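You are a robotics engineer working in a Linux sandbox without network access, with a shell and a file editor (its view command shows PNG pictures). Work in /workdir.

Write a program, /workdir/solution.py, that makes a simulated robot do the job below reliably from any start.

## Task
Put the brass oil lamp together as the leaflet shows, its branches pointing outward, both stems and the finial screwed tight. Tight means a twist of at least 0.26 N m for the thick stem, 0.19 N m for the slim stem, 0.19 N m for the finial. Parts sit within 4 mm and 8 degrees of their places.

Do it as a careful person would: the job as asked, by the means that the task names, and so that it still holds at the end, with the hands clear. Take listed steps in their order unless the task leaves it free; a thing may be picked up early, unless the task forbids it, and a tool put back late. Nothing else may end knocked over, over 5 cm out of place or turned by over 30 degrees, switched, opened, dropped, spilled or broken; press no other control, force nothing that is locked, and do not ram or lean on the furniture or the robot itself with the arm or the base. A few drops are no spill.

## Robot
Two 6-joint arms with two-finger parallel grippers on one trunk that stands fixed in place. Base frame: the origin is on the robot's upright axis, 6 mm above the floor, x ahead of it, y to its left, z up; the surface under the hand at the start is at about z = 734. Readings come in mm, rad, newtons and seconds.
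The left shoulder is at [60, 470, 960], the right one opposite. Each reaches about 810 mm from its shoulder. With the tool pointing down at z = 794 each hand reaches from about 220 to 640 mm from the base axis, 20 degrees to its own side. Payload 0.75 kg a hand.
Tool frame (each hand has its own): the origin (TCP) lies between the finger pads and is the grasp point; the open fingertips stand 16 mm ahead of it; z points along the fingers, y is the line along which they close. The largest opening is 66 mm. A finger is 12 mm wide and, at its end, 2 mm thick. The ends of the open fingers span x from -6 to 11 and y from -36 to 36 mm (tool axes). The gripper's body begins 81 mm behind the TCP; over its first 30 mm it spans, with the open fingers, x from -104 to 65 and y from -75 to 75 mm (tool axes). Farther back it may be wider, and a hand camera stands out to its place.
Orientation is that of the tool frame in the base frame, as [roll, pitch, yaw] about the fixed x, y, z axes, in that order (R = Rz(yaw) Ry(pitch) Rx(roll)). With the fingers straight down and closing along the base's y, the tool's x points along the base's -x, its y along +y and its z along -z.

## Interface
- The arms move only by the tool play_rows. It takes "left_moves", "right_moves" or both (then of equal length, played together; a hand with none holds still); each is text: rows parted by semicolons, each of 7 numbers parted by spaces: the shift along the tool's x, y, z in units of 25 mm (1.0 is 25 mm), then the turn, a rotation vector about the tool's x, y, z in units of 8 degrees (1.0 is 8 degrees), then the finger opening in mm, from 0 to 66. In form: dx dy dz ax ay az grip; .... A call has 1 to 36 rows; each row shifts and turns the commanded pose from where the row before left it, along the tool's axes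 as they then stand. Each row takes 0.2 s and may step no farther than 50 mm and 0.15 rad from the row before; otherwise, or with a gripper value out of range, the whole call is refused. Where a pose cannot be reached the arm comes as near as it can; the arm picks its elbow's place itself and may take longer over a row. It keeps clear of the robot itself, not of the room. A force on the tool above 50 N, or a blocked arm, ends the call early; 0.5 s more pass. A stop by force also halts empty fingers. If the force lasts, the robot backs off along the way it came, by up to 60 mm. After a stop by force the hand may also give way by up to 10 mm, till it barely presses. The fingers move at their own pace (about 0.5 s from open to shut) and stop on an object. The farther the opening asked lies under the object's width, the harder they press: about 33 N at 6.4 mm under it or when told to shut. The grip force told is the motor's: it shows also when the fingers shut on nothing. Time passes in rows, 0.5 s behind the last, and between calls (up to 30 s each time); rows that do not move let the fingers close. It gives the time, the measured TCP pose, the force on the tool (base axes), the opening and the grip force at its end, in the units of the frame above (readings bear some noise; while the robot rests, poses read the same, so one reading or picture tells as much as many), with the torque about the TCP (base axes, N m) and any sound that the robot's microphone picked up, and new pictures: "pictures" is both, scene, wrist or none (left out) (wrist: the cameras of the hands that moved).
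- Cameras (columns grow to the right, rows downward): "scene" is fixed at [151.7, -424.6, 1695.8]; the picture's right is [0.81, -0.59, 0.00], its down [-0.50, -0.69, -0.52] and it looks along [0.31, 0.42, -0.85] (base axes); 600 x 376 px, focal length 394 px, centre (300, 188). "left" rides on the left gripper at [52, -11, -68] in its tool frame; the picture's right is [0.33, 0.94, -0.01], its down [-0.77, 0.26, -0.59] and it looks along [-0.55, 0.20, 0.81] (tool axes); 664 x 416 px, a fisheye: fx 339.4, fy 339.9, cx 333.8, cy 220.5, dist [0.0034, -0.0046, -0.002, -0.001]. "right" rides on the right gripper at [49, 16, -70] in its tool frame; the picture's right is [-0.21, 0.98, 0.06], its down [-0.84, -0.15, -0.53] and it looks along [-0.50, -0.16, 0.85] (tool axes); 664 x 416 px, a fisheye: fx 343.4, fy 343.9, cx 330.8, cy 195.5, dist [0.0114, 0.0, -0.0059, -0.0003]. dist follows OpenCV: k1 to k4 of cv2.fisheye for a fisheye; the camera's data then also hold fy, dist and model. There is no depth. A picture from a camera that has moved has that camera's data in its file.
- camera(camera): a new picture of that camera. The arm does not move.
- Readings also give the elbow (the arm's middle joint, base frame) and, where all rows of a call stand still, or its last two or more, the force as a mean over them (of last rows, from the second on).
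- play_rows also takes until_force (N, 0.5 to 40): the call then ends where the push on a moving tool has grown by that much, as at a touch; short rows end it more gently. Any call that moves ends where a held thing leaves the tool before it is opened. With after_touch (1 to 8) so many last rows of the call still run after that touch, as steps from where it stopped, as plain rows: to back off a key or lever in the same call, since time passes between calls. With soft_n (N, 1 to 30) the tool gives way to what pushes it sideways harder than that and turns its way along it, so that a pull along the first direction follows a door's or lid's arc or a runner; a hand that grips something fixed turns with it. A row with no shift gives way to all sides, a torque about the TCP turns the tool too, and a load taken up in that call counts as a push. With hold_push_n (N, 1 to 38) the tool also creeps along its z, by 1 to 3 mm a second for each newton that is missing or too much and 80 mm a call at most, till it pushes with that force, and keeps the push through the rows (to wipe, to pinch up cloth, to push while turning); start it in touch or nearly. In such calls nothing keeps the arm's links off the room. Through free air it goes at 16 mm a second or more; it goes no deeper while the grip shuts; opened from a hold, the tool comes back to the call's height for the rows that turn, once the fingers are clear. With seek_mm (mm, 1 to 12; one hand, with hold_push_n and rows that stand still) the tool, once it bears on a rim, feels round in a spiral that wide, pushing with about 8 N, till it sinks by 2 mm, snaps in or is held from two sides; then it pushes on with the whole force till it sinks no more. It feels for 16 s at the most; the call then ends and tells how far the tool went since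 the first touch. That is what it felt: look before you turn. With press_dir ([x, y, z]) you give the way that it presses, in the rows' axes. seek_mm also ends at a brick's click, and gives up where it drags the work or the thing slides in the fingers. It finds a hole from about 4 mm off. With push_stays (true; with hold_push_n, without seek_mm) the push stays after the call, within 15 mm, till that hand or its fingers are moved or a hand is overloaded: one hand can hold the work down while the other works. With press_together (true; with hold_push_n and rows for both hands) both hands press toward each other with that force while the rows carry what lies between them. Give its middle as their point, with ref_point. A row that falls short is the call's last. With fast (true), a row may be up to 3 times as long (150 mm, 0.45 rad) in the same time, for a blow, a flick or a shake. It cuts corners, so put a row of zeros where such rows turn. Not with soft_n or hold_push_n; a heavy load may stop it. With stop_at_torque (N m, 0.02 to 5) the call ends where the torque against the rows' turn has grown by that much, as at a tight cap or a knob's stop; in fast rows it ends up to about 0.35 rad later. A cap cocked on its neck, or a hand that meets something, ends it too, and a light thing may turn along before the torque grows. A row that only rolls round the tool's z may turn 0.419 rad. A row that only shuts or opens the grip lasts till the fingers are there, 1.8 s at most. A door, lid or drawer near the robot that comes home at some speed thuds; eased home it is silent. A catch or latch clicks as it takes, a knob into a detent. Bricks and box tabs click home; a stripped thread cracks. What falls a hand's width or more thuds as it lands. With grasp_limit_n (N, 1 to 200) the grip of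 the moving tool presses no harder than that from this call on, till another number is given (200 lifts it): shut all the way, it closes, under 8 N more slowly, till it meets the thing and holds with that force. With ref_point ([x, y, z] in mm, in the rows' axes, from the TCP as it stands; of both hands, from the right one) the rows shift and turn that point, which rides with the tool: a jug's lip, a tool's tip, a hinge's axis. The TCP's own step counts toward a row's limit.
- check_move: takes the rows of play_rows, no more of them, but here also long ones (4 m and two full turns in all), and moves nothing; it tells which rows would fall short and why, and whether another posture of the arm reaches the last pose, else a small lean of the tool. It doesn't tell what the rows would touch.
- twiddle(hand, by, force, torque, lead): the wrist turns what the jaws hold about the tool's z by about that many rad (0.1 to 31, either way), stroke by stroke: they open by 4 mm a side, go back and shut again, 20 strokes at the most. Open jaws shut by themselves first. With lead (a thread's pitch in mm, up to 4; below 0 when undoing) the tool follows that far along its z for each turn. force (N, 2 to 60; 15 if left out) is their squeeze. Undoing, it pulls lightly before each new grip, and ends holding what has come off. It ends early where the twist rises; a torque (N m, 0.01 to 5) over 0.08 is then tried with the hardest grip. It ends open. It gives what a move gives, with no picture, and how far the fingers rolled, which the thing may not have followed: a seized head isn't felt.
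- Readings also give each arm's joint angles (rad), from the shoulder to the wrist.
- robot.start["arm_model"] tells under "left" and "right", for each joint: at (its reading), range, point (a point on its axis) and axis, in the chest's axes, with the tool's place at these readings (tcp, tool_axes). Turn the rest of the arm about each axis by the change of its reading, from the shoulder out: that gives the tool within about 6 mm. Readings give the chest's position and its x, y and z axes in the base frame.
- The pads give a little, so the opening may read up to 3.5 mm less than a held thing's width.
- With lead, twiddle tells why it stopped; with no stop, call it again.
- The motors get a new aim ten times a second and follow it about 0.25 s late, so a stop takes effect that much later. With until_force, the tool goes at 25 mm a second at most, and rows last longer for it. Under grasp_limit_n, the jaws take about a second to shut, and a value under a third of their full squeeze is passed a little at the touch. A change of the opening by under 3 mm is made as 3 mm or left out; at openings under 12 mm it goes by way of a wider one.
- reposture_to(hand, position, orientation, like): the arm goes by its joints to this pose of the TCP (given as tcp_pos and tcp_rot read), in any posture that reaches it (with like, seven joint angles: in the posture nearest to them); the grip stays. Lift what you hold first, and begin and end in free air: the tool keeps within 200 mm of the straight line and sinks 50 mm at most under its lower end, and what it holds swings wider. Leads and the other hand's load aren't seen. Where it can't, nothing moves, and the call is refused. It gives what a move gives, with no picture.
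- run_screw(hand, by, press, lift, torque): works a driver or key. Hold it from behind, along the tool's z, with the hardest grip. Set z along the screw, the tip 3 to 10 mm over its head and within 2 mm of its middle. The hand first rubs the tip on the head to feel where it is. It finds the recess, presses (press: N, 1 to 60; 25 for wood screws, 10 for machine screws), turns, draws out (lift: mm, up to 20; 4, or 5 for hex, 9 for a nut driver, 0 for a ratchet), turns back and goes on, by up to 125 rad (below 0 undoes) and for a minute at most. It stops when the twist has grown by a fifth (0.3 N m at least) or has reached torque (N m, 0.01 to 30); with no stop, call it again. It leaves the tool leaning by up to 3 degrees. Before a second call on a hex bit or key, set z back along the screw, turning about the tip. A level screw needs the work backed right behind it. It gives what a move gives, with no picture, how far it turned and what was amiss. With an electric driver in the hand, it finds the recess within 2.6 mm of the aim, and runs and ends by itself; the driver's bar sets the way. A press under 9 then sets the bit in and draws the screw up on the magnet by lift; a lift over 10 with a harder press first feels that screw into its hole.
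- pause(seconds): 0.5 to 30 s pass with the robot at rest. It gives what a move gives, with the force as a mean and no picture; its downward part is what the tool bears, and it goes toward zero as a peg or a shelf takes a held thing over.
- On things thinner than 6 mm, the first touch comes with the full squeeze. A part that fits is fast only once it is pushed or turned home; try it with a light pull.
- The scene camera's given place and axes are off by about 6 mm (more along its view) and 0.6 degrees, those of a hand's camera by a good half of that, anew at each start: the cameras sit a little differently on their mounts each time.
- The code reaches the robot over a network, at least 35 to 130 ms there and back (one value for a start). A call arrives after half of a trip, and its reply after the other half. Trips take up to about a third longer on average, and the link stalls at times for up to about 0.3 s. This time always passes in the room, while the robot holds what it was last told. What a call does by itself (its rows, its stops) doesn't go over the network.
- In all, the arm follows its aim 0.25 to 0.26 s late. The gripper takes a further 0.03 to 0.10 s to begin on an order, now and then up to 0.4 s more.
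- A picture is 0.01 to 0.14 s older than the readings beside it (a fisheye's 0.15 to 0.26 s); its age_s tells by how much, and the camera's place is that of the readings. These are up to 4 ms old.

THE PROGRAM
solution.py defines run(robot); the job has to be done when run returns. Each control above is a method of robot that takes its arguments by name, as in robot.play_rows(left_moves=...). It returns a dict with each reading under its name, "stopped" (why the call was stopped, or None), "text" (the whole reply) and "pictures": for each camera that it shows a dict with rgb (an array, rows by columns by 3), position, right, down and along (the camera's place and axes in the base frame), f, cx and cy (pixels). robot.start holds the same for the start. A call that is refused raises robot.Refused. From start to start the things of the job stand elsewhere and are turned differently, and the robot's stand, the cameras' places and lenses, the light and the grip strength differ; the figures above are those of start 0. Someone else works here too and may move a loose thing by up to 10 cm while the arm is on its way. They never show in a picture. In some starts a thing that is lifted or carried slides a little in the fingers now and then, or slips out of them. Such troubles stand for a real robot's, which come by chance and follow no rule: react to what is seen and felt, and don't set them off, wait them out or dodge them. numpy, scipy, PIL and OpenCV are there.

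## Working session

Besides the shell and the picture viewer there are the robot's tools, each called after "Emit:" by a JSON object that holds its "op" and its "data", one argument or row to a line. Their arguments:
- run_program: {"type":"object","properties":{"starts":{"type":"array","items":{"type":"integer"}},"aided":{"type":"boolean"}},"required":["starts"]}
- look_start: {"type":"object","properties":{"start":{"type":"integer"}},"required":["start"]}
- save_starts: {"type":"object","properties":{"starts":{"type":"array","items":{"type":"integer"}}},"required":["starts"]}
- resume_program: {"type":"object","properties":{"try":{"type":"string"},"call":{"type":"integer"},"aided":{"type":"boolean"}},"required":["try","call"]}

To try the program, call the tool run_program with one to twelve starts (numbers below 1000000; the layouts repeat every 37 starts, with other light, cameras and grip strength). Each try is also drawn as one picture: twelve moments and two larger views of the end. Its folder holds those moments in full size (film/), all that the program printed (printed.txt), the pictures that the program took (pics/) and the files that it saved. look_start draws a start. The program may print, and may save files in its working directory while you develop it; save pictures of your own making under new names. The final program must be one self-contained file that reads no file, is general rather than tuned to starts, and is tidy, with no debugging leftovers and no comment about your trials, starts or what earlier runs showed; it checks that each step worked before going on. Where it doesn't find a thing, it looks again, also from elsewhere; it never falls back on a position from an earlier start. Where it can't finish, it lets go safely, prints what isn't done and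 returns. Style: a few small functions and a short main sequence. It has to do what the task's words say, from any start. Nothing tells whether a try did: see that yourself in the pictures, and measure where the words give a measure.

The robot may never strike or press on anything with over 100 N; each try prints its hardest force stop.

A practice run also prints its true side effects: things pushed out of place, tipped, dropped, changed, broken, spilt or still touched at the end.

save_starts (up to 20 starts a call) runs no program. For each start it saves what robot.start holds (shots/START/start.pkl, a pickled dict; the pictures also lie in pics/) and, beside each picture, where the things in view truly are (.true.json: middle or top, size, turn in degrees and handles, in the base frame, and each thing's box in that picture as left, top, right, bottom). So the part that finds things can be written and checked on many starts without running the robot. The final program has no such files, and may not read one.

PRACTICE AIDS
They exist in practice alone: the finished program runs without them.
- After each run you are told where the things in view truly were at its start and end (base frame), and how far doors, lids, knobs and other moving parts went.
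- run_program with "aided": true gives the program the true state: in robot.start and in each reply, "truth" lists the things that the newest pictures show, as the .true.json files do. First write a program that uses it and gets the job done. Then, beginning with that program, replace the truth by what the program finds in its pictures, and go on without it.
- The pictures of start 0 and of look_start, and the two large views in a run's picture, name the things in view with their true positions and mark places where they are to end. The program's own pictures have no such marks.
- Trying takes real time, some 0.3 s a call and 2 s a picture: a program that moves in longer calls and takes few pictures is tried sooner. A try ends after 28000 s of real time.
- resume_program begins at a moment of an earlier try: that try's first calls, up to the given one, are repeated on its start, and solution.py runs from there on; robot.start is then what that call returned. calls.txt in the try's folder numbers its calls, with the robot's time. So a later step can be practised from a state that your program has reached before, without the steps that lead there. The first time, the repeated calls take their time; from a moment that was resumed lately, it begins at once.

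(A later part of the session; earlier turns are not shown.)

```bash
cd /workdir && cat src/g_world.py src/h_motion.py src/j_watch.py
```

```text
# ---------------------------------------------------------------- what stands around

# Boxes on the boards: x, y and half the size along x, y, and the height of the top.
BLOCKS = [(x, *rest) for x in (-105, -35, 35, 105) for rest in ((-100, 11, 11, 40), (-46, 8, 5, 25))]
PEGS = [(-105, y, 2.5, 2.5, 21) for y in (-90, 0, 90)]
PLATFORM = np.array([175, 900, 833])


def box_distance(points, half):
    beyond = np.abs(points) - half
    return norm(np.maximum(beyond, 0)) + np.minimum(beyond.max(-1), 0)


def map_distance(region):
    return np.float32(5 * (ndimage.distance_transform_edt(~region) - ndimage.distance_transform_edt(region)))


def on_map(layer, points):
    return sample(layer, (points[..., 1] - MAP_Y[0]) / 5, (points[..., 0] - MAP_X[0]) / 5)


def darkness(views, spots):
    """How much darker the views show spots than what lies right around them."""
    points = spots[:, None] + 7.5 * np.array([0 * X, X, Y, -X, -Y])
    found = []
    for view in views:
        pixels = view.project(points)
        light = at(view.rgb[..., 0].astype(np.float32), pixels)[at(view.open, pixels).all(1)] + 5
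        found.extend(np.log(light[:, 1:].mean(1) / light[:, 0]) if norm(view.eye - spots.mean(0)) < 400 else [])
    return np.median(found)


class World:
    """The arms, the table, the boards with their blocks and pegs, and the parts that no hand holds."""

    def __init__(self, arms, bench, views):
        self.arms, self.height, self.scale, self.boards = arms, *bench[:2], board_poses(bench)
        self.shapes = {name: Shape(name, self.scale) for name in SOLIDS}
        self.parts, self.lamp, self.lost, self.hints = [], [], [], np.zeros((0, 3))
        self.chance, self.doubt = np.random.default_rng(0), 0
        self.place_boxes(views)
        self.map_table(views)

    def place_boxes(self, views):
        ways = [board @ turn(2, yaw) for board in self.boards for yaw in (0, np.pi)]
        spots = lambda boxes, z: self.scale * np.array([(x, y, z) for x, y, *_ in boxes])
        blocked = np.argmax([darkness(views, apply(T, spots(BLOCKS[::2], 40))) for T in ways])
        pegged = max(ways[:2] if blocked > 1 else ways[2:], key=lambda T: darkness(views, apply(T, spots(PEGS, 15))))
        self.boxes = [(T @ shift(self.scale * np.array([x, y, 0])), self.scale * np.array(half))
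                      for T, boxes in ((ways[blocked], BLOCKS), (pegged, PEGS)) for x, y, *half in boxes + [(0, 0, *BOARD)]]

    def map_table(self, views):
        """Maps the distance to where the bare table ends, and to the leaflet and the cloths that lie at its back."""
        cells = grid(MAP_X, MAP_Y, [self.height + 1]).reshape(len(MAP_X), -1, 3)
        green = from_above(views, 'table', self.height) > 0.4 * from_above(views, 'open', self.height)
        wide = map_distance(map_distance(green | (self.ground_distance(cells) < 0)) > 36) < 38
        outskirts = (np.abs(cells[..., 0] - 480) > 315) | (np.abs(cells[..., 1]) > 710)
        beyond = ndimage.binary_propagation(wide & outskirts, mask=wide)
        self.inland, self.foreign = map_distance(beyond), map_distance(beyond & (cells[..., 0] > 480))

    def missing(self):
        known = [part.name for part in self.parts + [arm.held for arm in self.arms if arm.held]]
        return [shape for shape in self.shapes.values() for _ in range(shape.count - known.count(shape.name))]

    def loose(self, name=None):
        return [part for part in self.parts if part not in self.lamp and name in (None, part.name)]

    def other(self, arm):
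        return self.arms[arm is self.arms[0]]

    def nearest(self, point):
        return min(self.arms, key=lambda arm: norm(arm.shoulder - point))

    def ground_distance(self, points):
        gaps = points[..., 2] - self.height
        low = gaps < 110
        points, least = points[low], gaps[low]
        for T, half in self.boxes:
            near = np.abs(points[:, 1] - T[1, 3]) < norm(half[:2]) + 70
            least[near] = np.minimum(least[near], box_distance(apply(inv(T), points[near]), half))
        gaps[low] = least
        return gaps

    def distance(self, points, ignore=()):
        """The distance to anything but the arms. What stands behind and between the boards is tall and leans back."""
        height = points[..., 2] - self.height
        top = np.where(np.abs(points[..., 1] - self.boards[:, 1, 3].mean()) < 410, 270, 35)
        gaps = np.minimum.reduce([self.ground_distance(points), box_distance(points, PLATFORM),
                                  np.maximum(on_map(self.foreign, points) + 0.25 * height, height - top)])
        for part in set(self.parts) - set(ignore):
            near = norm(points - part.middle) < part.shape.radius + 70
            gaps[near] = np.minimum(gaps[near], part.distance(points[near]))
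        return gaps

    def has_room(self, part):
        points = apply(part.pose, part.shape.body[:100])
        gaps = [self.ground_distance(points)] + [other.distance(points) for other in self.parts if other is not part]
        return np.mean(np.min(gaps, 0) < -1) < 0.2

    def screen(self, view):
        """Classifies a view, taking it that a part may lie behind the blocks or the other hand."""
        mask, other = np.ones_like(view.open), self.other(view.arm)
        for piece in *finger_pieces(other.width), *PALM_BOXES:
            view.cover(mask, apply(other.tool, piece.reshape(-1, 3)))
        mask = cv2.erode(mask, np.ones((7, 7), np.uint8))
        for T, half in self.boxes[:len(BLOCKS)]:
            view.cover(mask, apply(T, grid([-half[0], half[0]], [-half[1], half[1]], [14, half[2]])))
        view.classify(mask)
# ---------------------------------------------------------------- moving clear of things

UPPER_ARM = np.array([(0, 0, 0, 90)] + [(0, 0, z, 46) for z in range(100, 300, 60)])
FOREARM = np.array([(0, 0, 0, 52)] + [(0, 0, z, 30) for z in range(60, 261, 40)])
JOINT_LEVERS = np.array([500, 450, 300, 150, 150, 60])


def arm_balls(arm, q, width):
    """The arm's balls, its fingers' last: (..., ball, 4)."""
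    frames = arm.frames(q)
    palm = np.vstack([[*apply(arm.mount, -10 * Z), 17], PALM])
    return np.concatenate([move_balls(frames[1], UPPER_ARM), move_balls(frames[2], FOREARM),
                           move_balls(frames[5], palm), move_balls(frames[5], finger_balls(width))], -2)


def laden_balls(arm, q):
    balls = arm_balls(arm, q, arm.width)
    if arm.held:
        return np.concatenate([balls, move_balls(arm.forward(q) @ arm.held.pose, arm.held.shape.balls)], -2)
    return balls


def gaps_around(world, balls, others):
    """Each of an arm's balls' distance to the world and to other balls; below 0 where the hand meets its own arm."""
    limbs, palm = np.split(balls, len(UPPER_ARM) + len(FOREARM) + np.array([0, len(PALM) - 1]), -2)[:2]
    limbs, palm = limbs[..., None, :], palm[..., None, :, :]
    folded = (norm((limbs - palm)[..., :3]) < (limbs + palm)[..., 3] + 3).any((-1, -2))
    gaps = np.minimum(world.distance(balls[..., :3]), ball_distance(balls[..., :3], others)) - balls[..., 3]
    return np.where(folded[..., None], -20, gaps)


def clearance(world, arm, q, aloof=0):
    """The room around the arm and its load; to be near the table counts as tight."""
    other, balls = world.other(arm), laden_balls(arm, q)
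    gaps = gaps_around(world, balls, laden_balls(other, other.q) + [0, 0, 0, aloof])
    return np.minimum(gaps, (balls[..., 2] - balls[..., 3] - world.height) / 3).min(-1)


def way_is_free(world, arm, corners):
    path = np.vstack([np.linspace(a, b, int(np.abs(b - a) @ JOINT_LEVERS / 25) + 2) for a, b in zip(corners, corners[1:])])
    gaps, gone = clearance(world, arm, path), np.r_[0, np.cumsum(np.abs(np.diff(path, axis=0)) @ JOINT_LEVERS)]
    needed = np.minimum(gaps[0] + 0.08 * gone, gaps[-1] + 0.08 * (gone[-1] - gone)) - 2
    return (gaps > np.minimum(needed, 25)).all()


def route(world, arm, goal):
    """Joint poses through which the arm gets to a goal without touching anything, or None."""
    ends, chance = np.array([arm.goal, goal]), np.random.default_rng(0)
    for k in range(120):
        detour = ends - [0, min(0.07 * k, 0.45), 0, 0, 0, 0]
        if k > 6:
            detour = detour + chance.random((2, 6)) * (detour[::-1] - detour) + chance.normal(0, 0.15 + k / 200, (2, 6))
        corners = [*np.clip(detour, JOINT_LOW, JOINT_HIGH)[:2 * k], goal]
        if way_is_free(world, arm, [arm.goal, *corners]):
            return corners


def travel(world, arm, goal):
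    corners = route(world, arm, goal)
    if corners is None:
        raise Trouble('there is no free way')
    arm.go(*corners)


def park(world, arm):
    if np.abs(arm.q - PARK).max() > 0.15:
        travel(world, arm, PARK)


def stand_off(world, arm, T, way, least=20):
    """The nearest pose on a line from T at which the hand has room."""
    poses = shift(np.arange(0, 160, 10)[:, None] * way) @ T
    q = arm.inverse(poses)
    count = max(1, np.cumprod(in_range(q, 0.015)).sum())
    room = np.minimum(clearance(world, arm, np.nan_to_num(q[:count])), 15) + np.minimum(np.arange(count) * 10, least)
    return poses[room.argmax()]


def retreat(world, arm, way):
    arm.slide(stand_off(world, arm, arm.forward(arm.goal), way), 10)


def snap(world, arm):
    view = arm.picture()
    world.screen(view)
    keep_view(world, view)  # DEV
    return view


def hindrance(world, arm, eyes, points, focus):
    """For each eye, the share of the points that it sees through or against anything but the parts in focus."""
    rays, other = unit(points - eyes[:, None]), world.other(arm)
    along = np.linspace(points, eyes[:, None], 16)[1:]
    hidden = np.minimum(ball_distance(along, arm_balls(other, other.q, other.width)), world.ground_distance(along)).min(0) < 0
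    for part in set(world.parts) - set(focus):
        hidden |= part.passing(eyes[:, None], rays) < 0
    return hidden.mean(1)


def look(world, arm, points, focus=(), taken=(), slopes=(45, 60, 80), distances=(160, 210, 280)):
    """A view of some points from a side that the views taken so far lack."""
    middle = points.mean(0)
    bearing, slope, distance = grid(circle(18), np.radians(slopes), distances).T
    sights = turn(2, bearing) @ turn(1, slope + np.pi / 2)
    eyes = middle - distance[:, None] * sights[:, :3, 2]
    costs = distance / 100 + 4 * hindrance(world, arm, eyes, points, focus)
    costs = costs + sum(4 * (sights[:, :3, 2] @ unit(middle - view.eye)) ** 4 for view in taken)
    rolls = turn(2, circle(16)) @ turn(0, -0.28)
    cameras = (shift(eyes) @ sights)[:, None] @ rolls
    framed = at(arm.lens.opening(arm.mount, OPEN), arm.lens.project(apply(inv(cameras), points))).mean(-1)
    q = arm.inverse(cameras @ inv(arm.mount))
    costs = (costs[:, None] - 5 * framed + np.abs(q - arm.q) @ JOINT_LEVERS / 700)[in_range(q)]
    q = q[in_range(q)][np.argsort(costs)[:600]]
    for goal in q[clearance(world, arm, q, 20) > 18][:40:4]:
        corners = route(world, arm, goal)
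        if corners:
            arm.go(*corners)
            return snap(world, arm)
    raise Trouble('there is no place to look from')


def look_around(world, arm, points, count, focus=(), taken=(), **options):
    views = list(taken)
    for _ in range(count):
        views.append(look(world, arm, points, focus, views, **options))
    return views
# ---------------------------------------------------------------- keeping track of the parts

# Joint poses from which a hand's camera sees its half of the table from many sides.
SURVEY = np.array([
    (0.4, -0.1, 2.2, 0.1, 1.1, 0.0), (0.6, -0.3, 2.3, -0.3, 0.9, 0.8), (0.9, 0.8, 0.7, 0.2, 1.7, 1.0),
    (1.0, 0.9, 0.7, -0.5, 1.2, 2.7), (-0.4, 0.6, 1.2, 0.7, 1.3, 2.4), (-0.1, 0.8, 0.9, 0.7, 1.8, 1.7),
    (0.1, 0.7, 1.1, 0.9, 1.8, 0.3), (-0.5, 0.6, 1.1, 0.2, 1.7, -2.7), (0.3, 0.8, 1.0, -0.7, 1.8, -1.9),
    (0.6, 0.8, 0.9, -0.9, 1.6, -2.7), (0.8, 0.6, 1.0, -0.4, 1.1, -2.5), (0.5, 0.5, 1.4, 0.0, 0.7, -2.2),
    (0.4, 0.0, 2.1, 0.3, 0.9, -1.5), (-0.1, -0.1, 2.2, -0.5, 0.6, -1.5)])
IN_HAND = np.array([3, 1.5, 3, 0.03, 0.1, 0.04])
ON_TABLE = np.array([5, 5, 2, 0.006, 0.006, 0.15])
ON_SEAT = np.array([0.5, 0.5, 1, 0.02, 0.02, 0.06])
SEEN = 0.45


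def survey(robot):
    """Looks over the table with both hands, calibrates the arms on it and finds the parts."""
    arms, views = [Arm(name, robot) for name in ('left', 'right')], []
    for arm in arms:
        arm.go(PARK)
    for arm in arms:
        for q in SURVEY:
            arm.go(q)
            views.append(arm.picture())
        arm.go(PARK)
        arm.lens.learn_colours(views[-len(SURVEY):])
    for view in views:
        view.classify()
    bench, matched = calibrate(arms, views)
    debug('bench', bench, matched)  # DEV
    if matched < 0.2:
        raise Trouble('the boards were not found')
    for view in views:
        view.place()
    world = World(arms, bench, views)
    for view in views:
        world.screen(view)
        keep_view(world, view)  # DEV
    recognise(world, views, [200, -720], [800, 720])
    return world


def skin_of(*parts):
    return np.vstack([apply(part.pose, part.shape.balls[:12, :3]) for part in parts])


def forget_gone(world, views):
    """Drops the loose parts that the views show not to be in their place."""
    for part in world.loose():
        near = [view for view in views if view.share(part) > 0.7 and norm(view.eye - part.middle) < 300]
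        if len(near) > 1 and likeness(part, near, world.parts) < 0.2 and refit(part, near, world.parts) < 0.35:
            debug('  gone', part)  # DEV
            world.parts.remove(part)


def comb(world, spot):
    """Looks at a spot from all sides and brings the world up to date around it."""
    arm = world.nearest(spot)
    park(world, world.other(arm))
    points = [*spot[:2], world.height + 30] + apply(turn(2, circle(8)), 40 * X)
    views = look_around(world, arm, points, 6, world.loose(), distances=(210, 280))
    forget_gone(world, views)
    recognise(world, views, spot[:2] - 170, spot[:2] + 170)


def search(world, name):
    """Looks for a missing part: where one was lost, where stray brass showed, and then all over the table."""
    spots, hints = world.lost[::-1], world.hints
    while len(hints) and len(spots) < 5:
        spots.append(hints[::4][(cdist(hints[::4], hints) < 30).sum(1).argmax()])
        hints = hints[norm(hints - spots[-1]) > 110]
    world.lost = []
    for spot in *spots, *grid([380, 580], [0, -230, 230, -460, 460], [world.height]):
        if not world.loose(name):
            comb(world, spot)
    if not world.loose(name):
        raise Trouble(f'no {name} is to be seen')


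def confirm(world, part, views):
    """Fits a loose part to close views, and forgets it if they don't all show it."""
    score = refit(part, views, world.parts)
    if part.name == 'branch':
        twin = Part(part.shape, part.pose @ shift(world.scale * np.array([73, 0, 5])) @ turn(1, np.pi))
        twin_score = refit(twin, views, set(world.parts) - {part})
        score, part.pose = (twin_score, twin.pose) if twin_score > score else (score, part.pose)
    elif part.pose[2, 2] > 0.997:
        part.pose = frame(part.middle, Z, part.pose[:3, 1]) @ shift(-part.shape.middle)
    debug('  confirm', part, round(score, 2), round(likeness(part, views[-1:], world.parts), 2))  # DEV
    if score < SEEN or likeness(part, views[-1:], world.parts) < -0.1:
        world.parts.remove(part)
        world.lost.append(part.middle)
        raise Trouble(f'the {part.name} is not where it was')


def examine(world, arm, part):
    views = look_around(world, arm, skin_of(part), 2, [part])
    confirm(world, part, views)
    return views


def spot_lamp(world, views, reach=20):
    """Shifts and turns the lamp to where the views show the most brass on it."""
    points = np.vstack([apply(part.pose, part.shape.skin[:40] - part.shape.normals[:40]) for part in world.lamp])
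    steps, axis = grid(*[np.arange(-reach, reach + 1, 5)] * 2, [0], np.arange(-1.4, 0.17, 0.05)), shift(world.lamp[0].middle)
    moves = shift(steps[:, :3]) @ axis @ turn(2, steps[:, 3]) @ inv(axis)
    move = moves[sum(at(view.marks, view.project(apply(moves, points))).sum(1) for view in views).argmax()]
    for part in world.lamp:
        part.pose = move @ part.pose


def watch(world, arm, seat, part, count, taken=()):
    """Views from the side of a seat on the lamp and of the part that is meant for it."""
    points = np.vstack([skin_of(part), apply(seat.pose, grid([-6, 6], [-6, 6], [-8, 15]))])
    return look_around(world, arm, points, count, [seat.carrier, part], taken, slopes=(10, 22, 34), distances=(170, 215, 280))


def measure(world, views, rattling=(), *bodies):
    """Fits the lamp to views, and with it those of its parts that have play, and further bodies."""
    foot = world.lamp[0]
    level = frame(foot.pose[:3, 3], Z, foot.pose[:3, 1]) @ inv(foot.pose)
    for part in world.lamp:
        part.pose = level @ part.pose
    settle([(world.lamp, foot.pose, ON_TABLE), *bodies], views, blurs=(4, 3, 2.4, 1.8, 1.3), most=60)
    own = [([part], part.pose, ON_SEAT) for part in rattling if part.shape.symmetry < ROUND]
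    rest = [part for part in world.lamp if all(part not in parts for parts, *_ in own)]
    settle([(rest, foot.pose, ON_TABLE), *own, *bodies], views, blurs=(1.8, 1.3, 1, 0.7, 0.5, 0.5))
```

```bash
cd /workdir && cat src/i_plan.py src/c_shapes.py
```

```text
# ---------------------------------------------------------------- choosing grasps and places

# Where a round part is gripped: height, radius, and how far ahead of the TCP that lies.
GRIPS = {'foot': (50, 3.6, 4), 'drip dish': (13, 13, 10), 'spouted dish': (13.5, 13, 10), 'hub': (15, 28.2, 6),
         'thick stem': (30, 17.3, 6), 'slim stem': (50, 12.4, 6), 'finial': (10, 12.4, 9.5), 'cup': (25, 21.5, 7)}
# The part that carries each part, the seats on it, and how far the part sinks onto them.
SEATS = {'drip dish': ('foot', [shift(33.7 * Z)], 27), 'thick stem': ('foot', [shift(50.8 * Z)], 9),
         'hub': ('thick stem', [shift(57 * Z)], 31), 'slim stem': ('thick stem', [shift(79.7 * Z)], 9),
         'branch': ('hub', turn(2, circle(4)) @ shift([SOCKET_RADIUS, 0, 23.5]), 23),
         'cup': ('branch', [shift([PIN_REACH, 0, 9.8])], 10),
         'spouted dish': ('slim stem', [shift(72.5 * Z)], 26), 'finial': ('slim stem', [shift(90 * Z)], 9)}
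TIGHT = {'thick stem': 0.26, 'slim stem': 0.19, 'finial': 0.19}
ROLL_RANGE = 2.4

Grasp = collections.namedtuple('Grasp', 'pose width opening')


class Seat(collections.namedtuple('Seat', 'carrier local depth')):
    @property
    def pose(self):
        return self.carrier.pose @ self.local


def free_seats(world, name):
    carrier, places, depth = SEATS[name]
    seats = [Seat(part, pose(T[:3, :3], world.scale * T[:3, 3]), world.scale * depth)
             for part in world.lamp if part.name == carrier for T in places]
    return [seat for seat in seats if all(norm((part.pose - seat.pose)[:3, 3]) > 14 for part in world.lamp if part.name == name)]


def branch_grips(scale):
    """Grips on a branch's flat faces and on its narrow ones: pose, width, depth and cost."""
    places = [(point, normal, 7.3, 11) for point, normal in zip(BRANCH_LINE[2:9], BRANCH_NORMALS[2:9])]
    for (x, z), (nx, nz), thickness, breadth in places + [((23.5, 15), (0.4, 0.9), 7.3, 11), ((0, -11), (1, 0), 7.3, 8)]:
        point = scale * np.array([x, 0, z])
        for flip in -1, 1:
            for angle in circle(24):
                yield frame(point, -Z, flip * Y) @ turn(1, angle), thickness, 7, 0
            for side, lean in grid([-1, 1], np.radians([0, -20, 20, -40, 40])):
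                yield frame(point, side * Y, [flip * nx, 0, flip * nz]) @ turn(1, lean), breadth, 11.5, abs(lean)


@functools.cache
def grasps(shape):
    """All grasps of a shape, with poses (spin, grasp, 4, 4) in its frame, and their costs."""
    if shape.name == 'branch':
        grips = list(branch_grips(shape.scale))
    else:
        height, radius, depth = GRIPS[shape.name]
        grips = [(shift(shape.scale * height * Z) @ turn(1, np.pi + lean), 2 * radius, depth, abs(lean))
                 for lean in np.radians(sorted(range(-90, 91, 10), key=abs))]
    poses, widths, depths, costs = (np.array(column * 2) for column in zip(*grips))
    spare, aside = np.repeat([18, 10], len(grips)), 0 if shape.name in TIGHT else 2
    poses = poses @ shift(-aside * X - depths[:, None] * Z)
    spins = circle(shape.symmetry if shape.symmetry < 5 else ROUND)
    widths = shape.scale * widths
    return Grasp(turn(2, spins)[:, None] @ poses, widths, np.minimum(widths + spare, OPEN)), costs + 6 / spare


def strain(q):
    return np.exp(-np.minimum(q - JOINT_LOW, JOINT_HIGH - q) / 0.12).sum(-1)


def access(world, arm, tools, openings, squeeze_by=0):
    """The cost of reaching each pose along the open fingers and of leaving it upward; infinite where that can't be."""
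    ways = [tools @ shift(-back * Z) for back in (0, 12, 30, 60)] + [shift(up * Z) @ tools for up in (25, 55)]
    q, other = arm.inverse(np.array(ways)), world.other(arm)
    fine = (in_range(q) & (np.abs(q - q[0]).max(-1) < 0.9)).all(0)
    costs = np.where(fine, strain(q).max(0), np.inf)
    others = laden_balls(other, other.q) if other.held else arm_balls(other, PARK, OPEN)
    for step in q:
        fine = np.isfinite(costs)
        gaps = gaps_around(world, arm_balls(arm, step[fine], np.broadcast_to(openings, fine.shape)[fine]), others)
        costs[fine] += np.where(gaps.min(-1) > 1 - squeeze_by, 0.15 * np.exp(-gaps / 3).sum(-1), np.inf)
    return costs


def pick_options(world, arm, part, squeeze_by):
    """The grasps by which an arm can take a part, each at its best spin: their numbers, spins and costs, best first."""
    grasp, costs = grasps(part.shape)
    costs = costs + access(world, arm, part.pose @ grasp.pose, grasp.opening, squeeze_by)
    costs = costs + world.doubt * world.chance.random(costs.shape)
    numbers = np.argsort(costs.min(0))[:np.isfinite(costs.min(0)).sum()]
    return numbers, costs.argmin(0)[numbers], costs.min(0)[numbers]


def seat_options(world, arm, shape, holds, openings):
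    """The free seats, the tool's poses (seat, spin, hold) that put a held part on them, and their costs."""
    seats = free_seats(world, shape.name)
    spins = turn(2, circle(1 if shape.symmetry == 1 else ROUND))
    tools = np.array([seat.pose for seat in seats])[:, None, None] @ spins[:, None] @ holds
    costs = access(world, arm, tools, openings) + 3 * (1 + tools[..., 2, 2]) + norm(holds[:, :2, 3]) / 15
    if shape.name in TIGHT:
        roll = arm.inverse(tools)[..., 5] * arm.signs[5]
        costs = np.where((tools[..., 2, 2] < -0.99) & (roll > -ROLL_RANGE), costs + 3 * roll, np.inf)
    return seats, tools, costs


def seat_costs(world, arm, shape, numbers):
    grasp = grasps(shape)[0]
    return seat_options(world, arm, shape, grasp.pose[0, numbers], grasp.opening[numbers])[2].min((0, 1))


def one_grasp(shape, number, spin=0):
    grasp = grasps(shape)[0]
    return Grasp(grasp.pose[spin, number], grasp.width[number], grasp.opening[number])


def plan_direct(world, part, options):
    """The arm and grasp that take a part straight to its seat, or None."""
    found = [(np.inf, None)]
    for arm, (numbers, spins, costs) in options.items():
        costs = costs + seat_costs(world, arm, part.shape, numbers)
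        found.append((costs.min(), (arm, one_grasp(part.shape, numbers[costs.argmin()], spins[costs.argmin()]))))
    return cheapest(found)


def hand_gap(giver, given, taker, taken):
    """How near two hands on one part come to each other, on their ways to it and from it too."""
    def swept(arm, grasp):
        hand = move_balls(inv(arm.tool), arm_balls(arm, arm.q, grasp.opening))[len(UPPER_ARM) + len(FOREARM):]
        return move_balls(grasp.pose @ shift([0 * Z, -35 * Z]), hand).reshape(-1, 4)
    balls = swept(taker, taken)
    return (ball_distance(balls[:, :3], swept(giver, given)) - 1.3 * balls[:, 3]).min()


def meeting_pose(world, giver, given, taker, taken):
    """A pose of the giver's tool, low over the table, at which the other hand can take the part, or None."""
    spots = grid(np.arange(330, 640, 100), np.arange(-210, 211, 70), world.height + np.array([110, 170, 260]))
    spots = spots[(world.distance(spots) > 80) & (on_map(world.inland, spots) > 90)]
    bearing, slope, roll = grid(circle(12), np.radians([100, 120, 140, 160]), circle(18)).T
    tools = (shift(spots)[:, None] @ turn(2, bearing) @ turn(1, slope) @ turn(2, roll)).reshape(-1, 4, 4)
    tools = tools[in_range(giver.inverse(tools), -0.1)]
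    q = [arm.inverse(T[:, None] @ shift([0 * Z, -60 * Z])) for arm, T in ((giver, tools), (taker, tools @ inv(given.pose) @ taken.pose))]
    fine = np.flatnonzero((in_range(q[0]) & in_range(q[1])).all(1) & (np.ptp(q, axis=2).max((0, 2)) < 0.9))
    fine = fine[np.argsort((strain(q[0][fine]) + strain(q[1][fine])).sum(1) + tools[fine, 2, 3] / 150)[:1500]]
    for chunk in np.array_split(fine, len(fine) // 50 + 1):
        balls = [arm_balls(arm, path[chunk], OPEN) for arm, path in zip((giver, taker), q)]
        roomy = np.min([world.distance(b[..., :3]) - b[..., 3] for b in balls], (0, 2, 3)) > 30
        if roomy.any():
            return tools[chunk[roomy.argmax()]]


def plan_handover(world, part, options):
    """The arm and grasp that pick a part, the pose at which it passes it on and the other hand's grasp, or None."""
    for giver, (numbers, spins, costs) in sorted(options.items(), key=lambda item: item[1][2][0]):
        taker, own_costs = world.other(giver), grasps(part.shape)[1]
        final = own_costs + seat_costs(world, taker, part.shape, slice(None))
        pairs = []
        for a, b in grid(range(min(len(numbers), 60)), np.argsort(final)[:min(np.isfinite(final).sum(), 10)]):
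            given, taken = one_grasp(part.shape, numbers[a], spins[a]), one_grasp(part.shape, b)
            gap = hand_gap(giver, given, taker, taken)
            pairs += [(costs[a] + final[b] + 8 / gap, given, taken)] if gap > 3 else []
        for _, given, taken in sorted(pairs, key=lambda pair: pair[0])[:60:5]:
            meeting = meeting_pose(world, giver, given, taker, taken)
            if meeting is not None:
                return giver, given, meeting, taken


def attitudes(shape):
    """The ways to set a part down, with its lowest point at height 0, and their costs."""
    if shape.name == 'branch':
        turns = [(turn(0, side * np.pi / 2), 0) for side in (-1, 1)]
    else:
        tilts = [(np.radians(tilt), 20) for tilt in shape.tilts[1:]] + [(0.2, 2)] * (shape.name == 'finial')
        turns = [(pose(), 0)] + [(turn(1, side * tilt), cost) for tilt, cost in tilts for side in (-1, 1)]
    return [(shift([*-apply(T, shape.middle)[:2], -apply(T, shape.skin)[:, 2].min()]) @ T, cost) for T, cost in turns]


def free_spots(world, arm, part):
    """Level spots with room for a part, handy for an arm and for the one nearest to the lamp, with their costs."""
    spots = grid(np.arange(270, 700, 30), np.arange(-660, 661, 30), world.height + world.scale * np.array([0, BOARD[2]]))
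    reach = norm((part.shape.skin - part.shape.middle)[:, :2]).max() + 12
    level = np.abs(world.ground_distance(spots[:, None] + apply(turn(2, circle(16)), reach * X))).max(1) < 0.5
    things = [(other.middle, other.shape.radius + 50 * (other in world.lamp)) for other in world.parts if other is not part]
    things += [(T[:3, 3], norm(half[:2])) for T, half in world.boxes if half[0] < 50]
    room = np.min([norm((spots - middle)[:, :2]) - radius for middle, radius in things], 0) - reach
    fine = level & (room > 0) & (on_map(world.inland, spots) > reach + 50)
    spots = spots[fine]
    own, builder = (norm((spots - either.shoulder)[:, :2]) for either in (arm, world.nearest(world.lamp[0].middle)))
    awkward = np.maximum(np.abs(builder - 420) - 110, 0) + np.maximum(own - 620, 0)
    costs = awkward / 20 + 30 / (room[fine] + 10) + norm(spots - part.middle) / 300
    return [(spots[k], costs[k]) for k in np.argsort(costs)[:80]]


def best_rest(world, arm, part, holds, openings, costs):
    """The least cost of setting a part down, with the number of the hold and the part's pose for it."""
    best, spots = (np.inf, None, None), free_spots(world, arm, part)
    for attitude, extra in attitudes(part.shape):
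        for spot, spot_cost in spots:
            if np.min(costs) + extra + spot_cost + 2 < best[0]:
                rests = shift(spot) @ turn(2, circle(16)) @ attitude
                tools = rests[:, None] @ holds
                facing = rests[:, :2, 2] @ unit((spot - arm.shoulder)[:2]) * (extra > 10)
                total = access(world, arm, tools, openings) + costs + extra + spot_cost + 3 * facing[:, None]
                yaw, k = np.unravel_index(total.argmin(), total.shape)
                best = min(best, (total.min(), k, rests[yaw]), key=lambda found: found[0])
    return best


def plan_set_down(world, part, options):
    """The arm and grasp that put a part down in a better place or attitude, and its pose there, or None."""
    grasp, found = grasps(part.shape)[0], [(np.inf, None)]
    for arm, (numbers, spins, costs) in options.items():
        holds = grasp.pose[0, numbers[:12]]
        cost, k, rest = best_rest(world, arm, part, holds, grasp.opening[numbers[:12]], costs[:12])
        if rest is not None:
            chosen = one_grasp(part.shape, numbers[k], spins[k])
            found.append((cost, (arm, chosen, rest @ holds[k] @ inv(chosen.pose))))
    return cheapest(found)


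def lamp_spot(world, foot):
    """Where the foot should stand: one arm can screw there, the other is near, and it can slide there."""
    spots = grid(np.arange(290, 600, 8), np.arange(-260, 261, 8), [world.height + 6])
    ring = apply(turn(2, circle(24)), (foot.shape.radius + 4) * X)
    way = np.linspace([*foot.middle[:2], world.height + 6], spots, 7)[1:, :, None] + ring
    near, far = np.sort([norm((spots - arm.shoulder)[:, :2]) for arm in world.arms], 0)
    crowding = sum(np.maximum(170 - norm(spots - part.middle), 0) for part in world.loose() if part is not foot)
    costs = (np.maximum(near - 505, 0) / 4 + far / 30 + crowding / 40 + norm(spots - foot.middle) / 200
             + (6 - world.distance(way, [foot])).max(2).sum(0) / 3 + np.maximum(foot.shape.radius + 15 - on_map(world.inland, spots), 0))
    return spots[costs.argmin()]
# ---------------------------------------------------------------- the parts' shapes

CELL = 0.25


def sample(image, columns, rows):
    """Bilinear values of an image at pixel places of any array shape."""
    shape, count = np.shape(columns), np.size(columns)
    maps = np.zeros((2, (count // 512 + 1) * 512), np.float32)
    maps[0, :count], maps[1, :count] = np.ravel(columns), np.ravel(rows)
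    values = cv2.remap(image, *maps.reshape(2, -1, 512), cv2.INTER_LINEAR, borderMode=cv2.BORDER_REPLICATE)
    return values.reshape(-1, *image.shape[2:])[:count].reshape(shape + image.shape[2:])


def outline_distance(corners):
    """The signed distance to a plane polygon, as a function of two coordinates."""
    corners = np.array(corners, float)
    low, high = corners.min(0) - 12, corners.max(0) + 12
    u, v = np.meshgrid(*(np.arange(a, b + CELL, CELL) for a, b in zip(low, high)))
    table, inside = np.full(u.shape, np.inf), np.zeros(u.shape, bool)
    for (a, b), (c, d) in zip(corners, np.roll(corners, 1, 0) - corners):
        t = np.clip(((u - a) * c + (v - b) * d) / (c * c + d * d + 1e-9), 0, 1)
        table = np.minimum(table, np.hypot(u - a - t * c, v - b - t * d))
        inside ^= ((v > b + 1e-4) != (v > b + d + 1e-4)) & ((u - a) < (v - b) * c / (d + 1e-12))
    table = np.where(inside, -table, table).astype(np.float32)

    def distance(u, v):
        cu, cv = np.clip(u, float(low[0]), float(high[0])), np.clip(v, float(low[1]), float(high[1]))
        beyond = np.sqrt((u - cu) ** 2 + (v - cv) ** 2)
        return sample(table, (cu - float(low[0])) / CELL, (cv - float(low[1])) / CELL) + 0.9 * beyond
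    return distance


def lathe(*profile):
    """A solid turned about z, from its (height, radius) profile."""
    flat = outline_distance([(r, z) for z, r in profile] + [(-r, z) for z, r in profile[::-1]])
    return lambda x, y, z: flat(np.sqrt(x * x + y * y), z)


def slab(outline, across, half):
    """The signed distance to a plate with the given distance to its outline."""
    face = np.abs(across) - half
    outside = np.sqrt(np.maximum(outline, 0) ** 2 + np.maximum(face, 0) ** 2)
    return outside + np.minimum(np.maximum(outline, face), 0)


SOCKET_RADIUS, PIN_REACH = 20.5, 71.7
BRANCH_LINE = np.array([(3, 5.5), (9.6, 13.3), (18.6, 16.5), (27.9, 12.4), (35, 3), (41.7, -5.8),
                        (51, -10.9), (60.6, -9.9), (68.5, -3.1), (71.6, 7)])
BRANCH_NORMALS = unit(np.gradient(BRANCH_LINE, axis=0))[:, ::-1] * [-1, 1]


def branch_solid():
    arm = outline_distance(np.vstack([BRANCH_LINE + 4.4 * BRANCH_NORMALS, (BRANCH_LINE - 4.4 * BRANCH_NORMALS)[::-1]]))
    half = [(6.1, 8.9), (6.1, -0.4), (4, -0.4), (4, -20.6), (3, -22.1)]
    tenon = outline_distance(half + [(-x, z) for x, z in half[::-1]])
    pin = lathe((7.3, 7.7), (9.8, 7.7), (9.8, 2.8), (17.7, 2.8), (19.2, 1.5))
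    return lambda x, y, z: np.minimum(slab(np.minimum(arm(x, z), tenon(x, z)), y, 3.5), pin(x - PIN_REACH, y, z))


def hub_solid():
    middle = lathe((0, 13), (23, 13))

    def solid(x, y, z):
        along, across = np.maximum(np.abs(x), np.abs(y)), np.minimum(np.abs(x), np.abs(y))
        return np.minimum(middle(x, y, z), slab(slab(along - 28.2, across, 7.6), z - 11.5, 11.5))
    return solid


def spouted_solid():
    bowl = lathe((0, 22), (14, 40.3), (16, 40.3), (16, 37), (4, 22), (4, 13), (18, 13))

    def solid(x, y, z):
        spout = np.exp(4 * np.cos(5 * np.arctan2(y, x)) - 4) * (x * x + y * y > 400)
        return bowl(x / (1 + 0.14 * spout), y / (1 + 0.14 * spout), z * (1 + 0.12 * spout))
    return solid


ROUND = 24
BRASS_WEIGHT = 8.3e-5
# Each part's solid at nominal size, its count, its order of symmetry about z and the tilts at which it usually rests.
SOLIDS = {
    'foot': (lathe((0, 64.7), (5, 64.7), (5.5, 60), (8, 59.3), (24, 21), (30, 15), (31, 20), (34, 20), (34, 3.6),
                   (59, 3.6), (61, 2)), 1, ROUND, [0]),
    'drip dish': (lathe((0, 38), (12.5, 55), (15, 55.4), (15, 52), (3, 38), (3, 13), (18, 13)), 1, ROUND, [0]),
    'spouted dish': (spouted_solid(), 1, 5, [0]),
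    'thick stem': (lathe((0, 13.2), (4.5, 13.2), (14, 9.8), (21, 17.3), (37, 17.3), (46, 7.2), (50.5, 7.7), (54.5, 14.5),
                         (57.5, 14.5), (57.5, 3.6), (85, 3.6), (87.5, 2.2)), 1, ROUND, [0, 90]),
    'hub': (hub_solid(), 1, 4, [0]),
    'cup': (lathe((0, 10.3), (8, 7.5), (11, 7.5), (20.3, 21), (27.5, 21), (28.5, 22.8), (30, 22.8)), 4, ROUND, [0, 62]),
    'slim stem': (lathe((0, 12.4), (3.5, 12.2), (12.5, 8), (23.5, 7), (26, 8.8), (29, 6.8), (37.5, 7), (42, 12.4),
                        (57.3, 12.4), (62, 6.2), (66, 7), (71, 12.5), (72.5, 12.5), (72.5, 3.6), (95, 3.6), (97.3, 2.2)),
                  1, ROUND, [0, 90]),
    'finial': (lathe((0, 12.4), (17, 12.4), (20, 6), (28.3, 9.2), (35.7, 4.8), (39.7, 5.6), (43.3, 3), (54, 1.5)),
               1, ROUND, [0, 100]),
    'branch': (branch_solid(), 4, 1, [0, 90]),
}


class Shape:
    """A kind of part at its true size, with sample points in it and on it."""

    def __init__(self, name, scale):
        self.name, self.scale = name, scale
        self.solid, self.count, self.symmetry, self.tilts = SOLIDS[name]
        points = scale * grid(np.arange(-68, 84, 2.0), np.arange(-68, 69, 2.0), np.arange(-23, 100, 2.0))
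        points = np.random.default_rng(0).permutation(points[self.distance(points) < 1])
        depth = self.distance(points)
        self.body, self.skin = points[depth < -1], points[depth > -1.1]
        self.normals = self.gradient(self.skin)
        self.skin = self.skin - self.distance(self.skin)[:, None] * self.normals
        self.middle = (self.skin.min(0) + self.skin.max(0)) / 2
        self.middle[:2] *= self.symmetry == 1
        self.radius = norm(self.skin - self.middle).max()
        self.balls = np.c_[spread_out(self.skin[:600], 36), np.ones(36)]
        self.weight = BRASS_WEIGHT * np.clip(0.5 - depth / 2, 0, 1).sum() * (2 * scale) ** 3

    def distance(self, points):
        return self.scale * self.solid(*np.moveaxis((points / self.scale).astype(np.float32), -1, 0))

    def gradient(self, points):
        around = self.distance(points[..., None, :] + 0.4 * np.vstack([np.eye(3), -np.eye(3)]))
        return unit(around[..., :3] - around[..., 3:])

    def graze(self, eyes, rays):
        """How near each ray comes to the solid (below 0: how deep), and where."""
        at = dot(self.middle - eyes, rays)
        for steps in np.arange(-self.radius, self.radius + 3, 3), np.arange(-2, 2.1, 0.4):
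            gaps = self.distance(eyes[:, None] + (at[:, None] + steps)[..., None] * rays[:, None])
            at = at + steps[gaps.argmin(1)]
        return gaps.min(1), eyes + at[:, None] * rays

    def overhang(self, eyes, rays, outward, reach):
        """How far each ray lies beyond the stretch of the silhouette that faces its way, and where."""
        gaps, where = self.graze(eyes + reach * outward, rays)
        normals = self.gradient(where)
        facing = dot(normals, outward)
        return np.where(facing > 0.7, gaps - reach * facing, 99), where - gaps[:, None] * normals


class Part:
    def __init__(self, shape, T):
        self.shape, self.name, self.pose = shape, shape.name, T

    @property
    def middle(self):
        return apply(self.pose, self.shape.middle)

    def distance(self, points):
        return self.shape.distance(apply(inv(self.pose), points))

    def passing(self, eyes, rays):
        """How near each ray comes to the part."""
        eyes, rays = np.broadcast_arrays(eyes, rays)
        gaps = norm(np.cross(self.middle - eyes, rays)) - self.shape.radius
        near = gaps < 6
        if near.any():
            gaps[near] = self.shape.graze(apply(inv(self.pose), eyes[near]), rays[near] @ self.pose[:3, :3])[0]
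        return gaps
    def __repr__(self): return f'<{self.name} {self.middle.round(1)} tilt {np.degrees(np.arccos(np.clip(self.pose[2, 2], -1, 1))):.1f}>'  # DEV


# The hand as balls (x, y, z, radius) in the tool frame; a finger's y counts from its pad.
FINGER = np.array([(x, inner + r, z, r) for z, inner, r, xs in (
    (15, 0, 1, (-2, 2.5, 7)), (12, 0, 1.8, (-3, 2.5, 8)), (8, 0, 2.7, (-3, 2.5, 8)), (3, 0, 3.8, (-3.5, 2.5, 8.5)),
    (-4, 0, 5.3, (-4.5, 2.5, 9)), (-12, 0.5, 7, (-5.5, 9.5)), (-22, 1, 9, (-7, 11)), (-34, 2, 11, (-10, 13)),
    (-46, 2, 13, (-13, 15)), (-63, 5, 13, (-9, 9))) for x in xs])
FINGER_SECTIONS = (((-3, 8), (0, 2), 16), ((-25, 27), (2, 27), -44), ((-25, 27), (3, 27), -56), ((-19, 19), (6, 27), -75))
PALM = np.array([(0, y, -88, 21) for y in range(-60, 61, 20)] + [
    (-12, 0, -112, 30), (-84, 0, -116, 30), (-52, 0, -122, 20), (0, 0, -155, 42), (0, 0, -200, 42)])
PALM_BOXES = grid([-20, 20], [-76, 76], [-73, -98]), grid([-110, 68], [-30, 30], [-70, -220])


def finger_balls(width):
    one = FINGER + np.multiply.outer(width, [[0, 0.5, 0, 0]])
    return np.concatenate([one, one * [1, -1, 1, 1]], -2)


def finger_pieces(width):
    """The fingers as tapered boxes: (piece, end, corner, xyz)."""
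    rings = np.array([[[(x, side * (width / 2 + y), z) for x in xs for y in ys] for xs, ys, z in FINGER_SECTIONS] for side in (-1, 1)])
    return np.stack([rings[:, :-1], rings[:, 1:]], 2).reshape(-1, 2, 4, 3)


def ball_distance(points, balls):
    """The distance from points to the nearest of some balls, where that is small."""
    gaps = np.full(points.shape[:-1], 200.0)
    near = ((points > balls[:, :3].min(0) - 130) & (points < balls[:, :3].max(0) + 130)).all(-1)
    gaps[near] = (cdist(points[near], balls[:, :3]) - balls[:, 3]).min(1)
    return gaps


def move_balls(T, balls):
    centres = apply(T, balls[..., :3])
    return np.concatenate([centres, np.broadcast_to(balls[..., 3:], centres.shape[:-1] + (1,))], -1)
```

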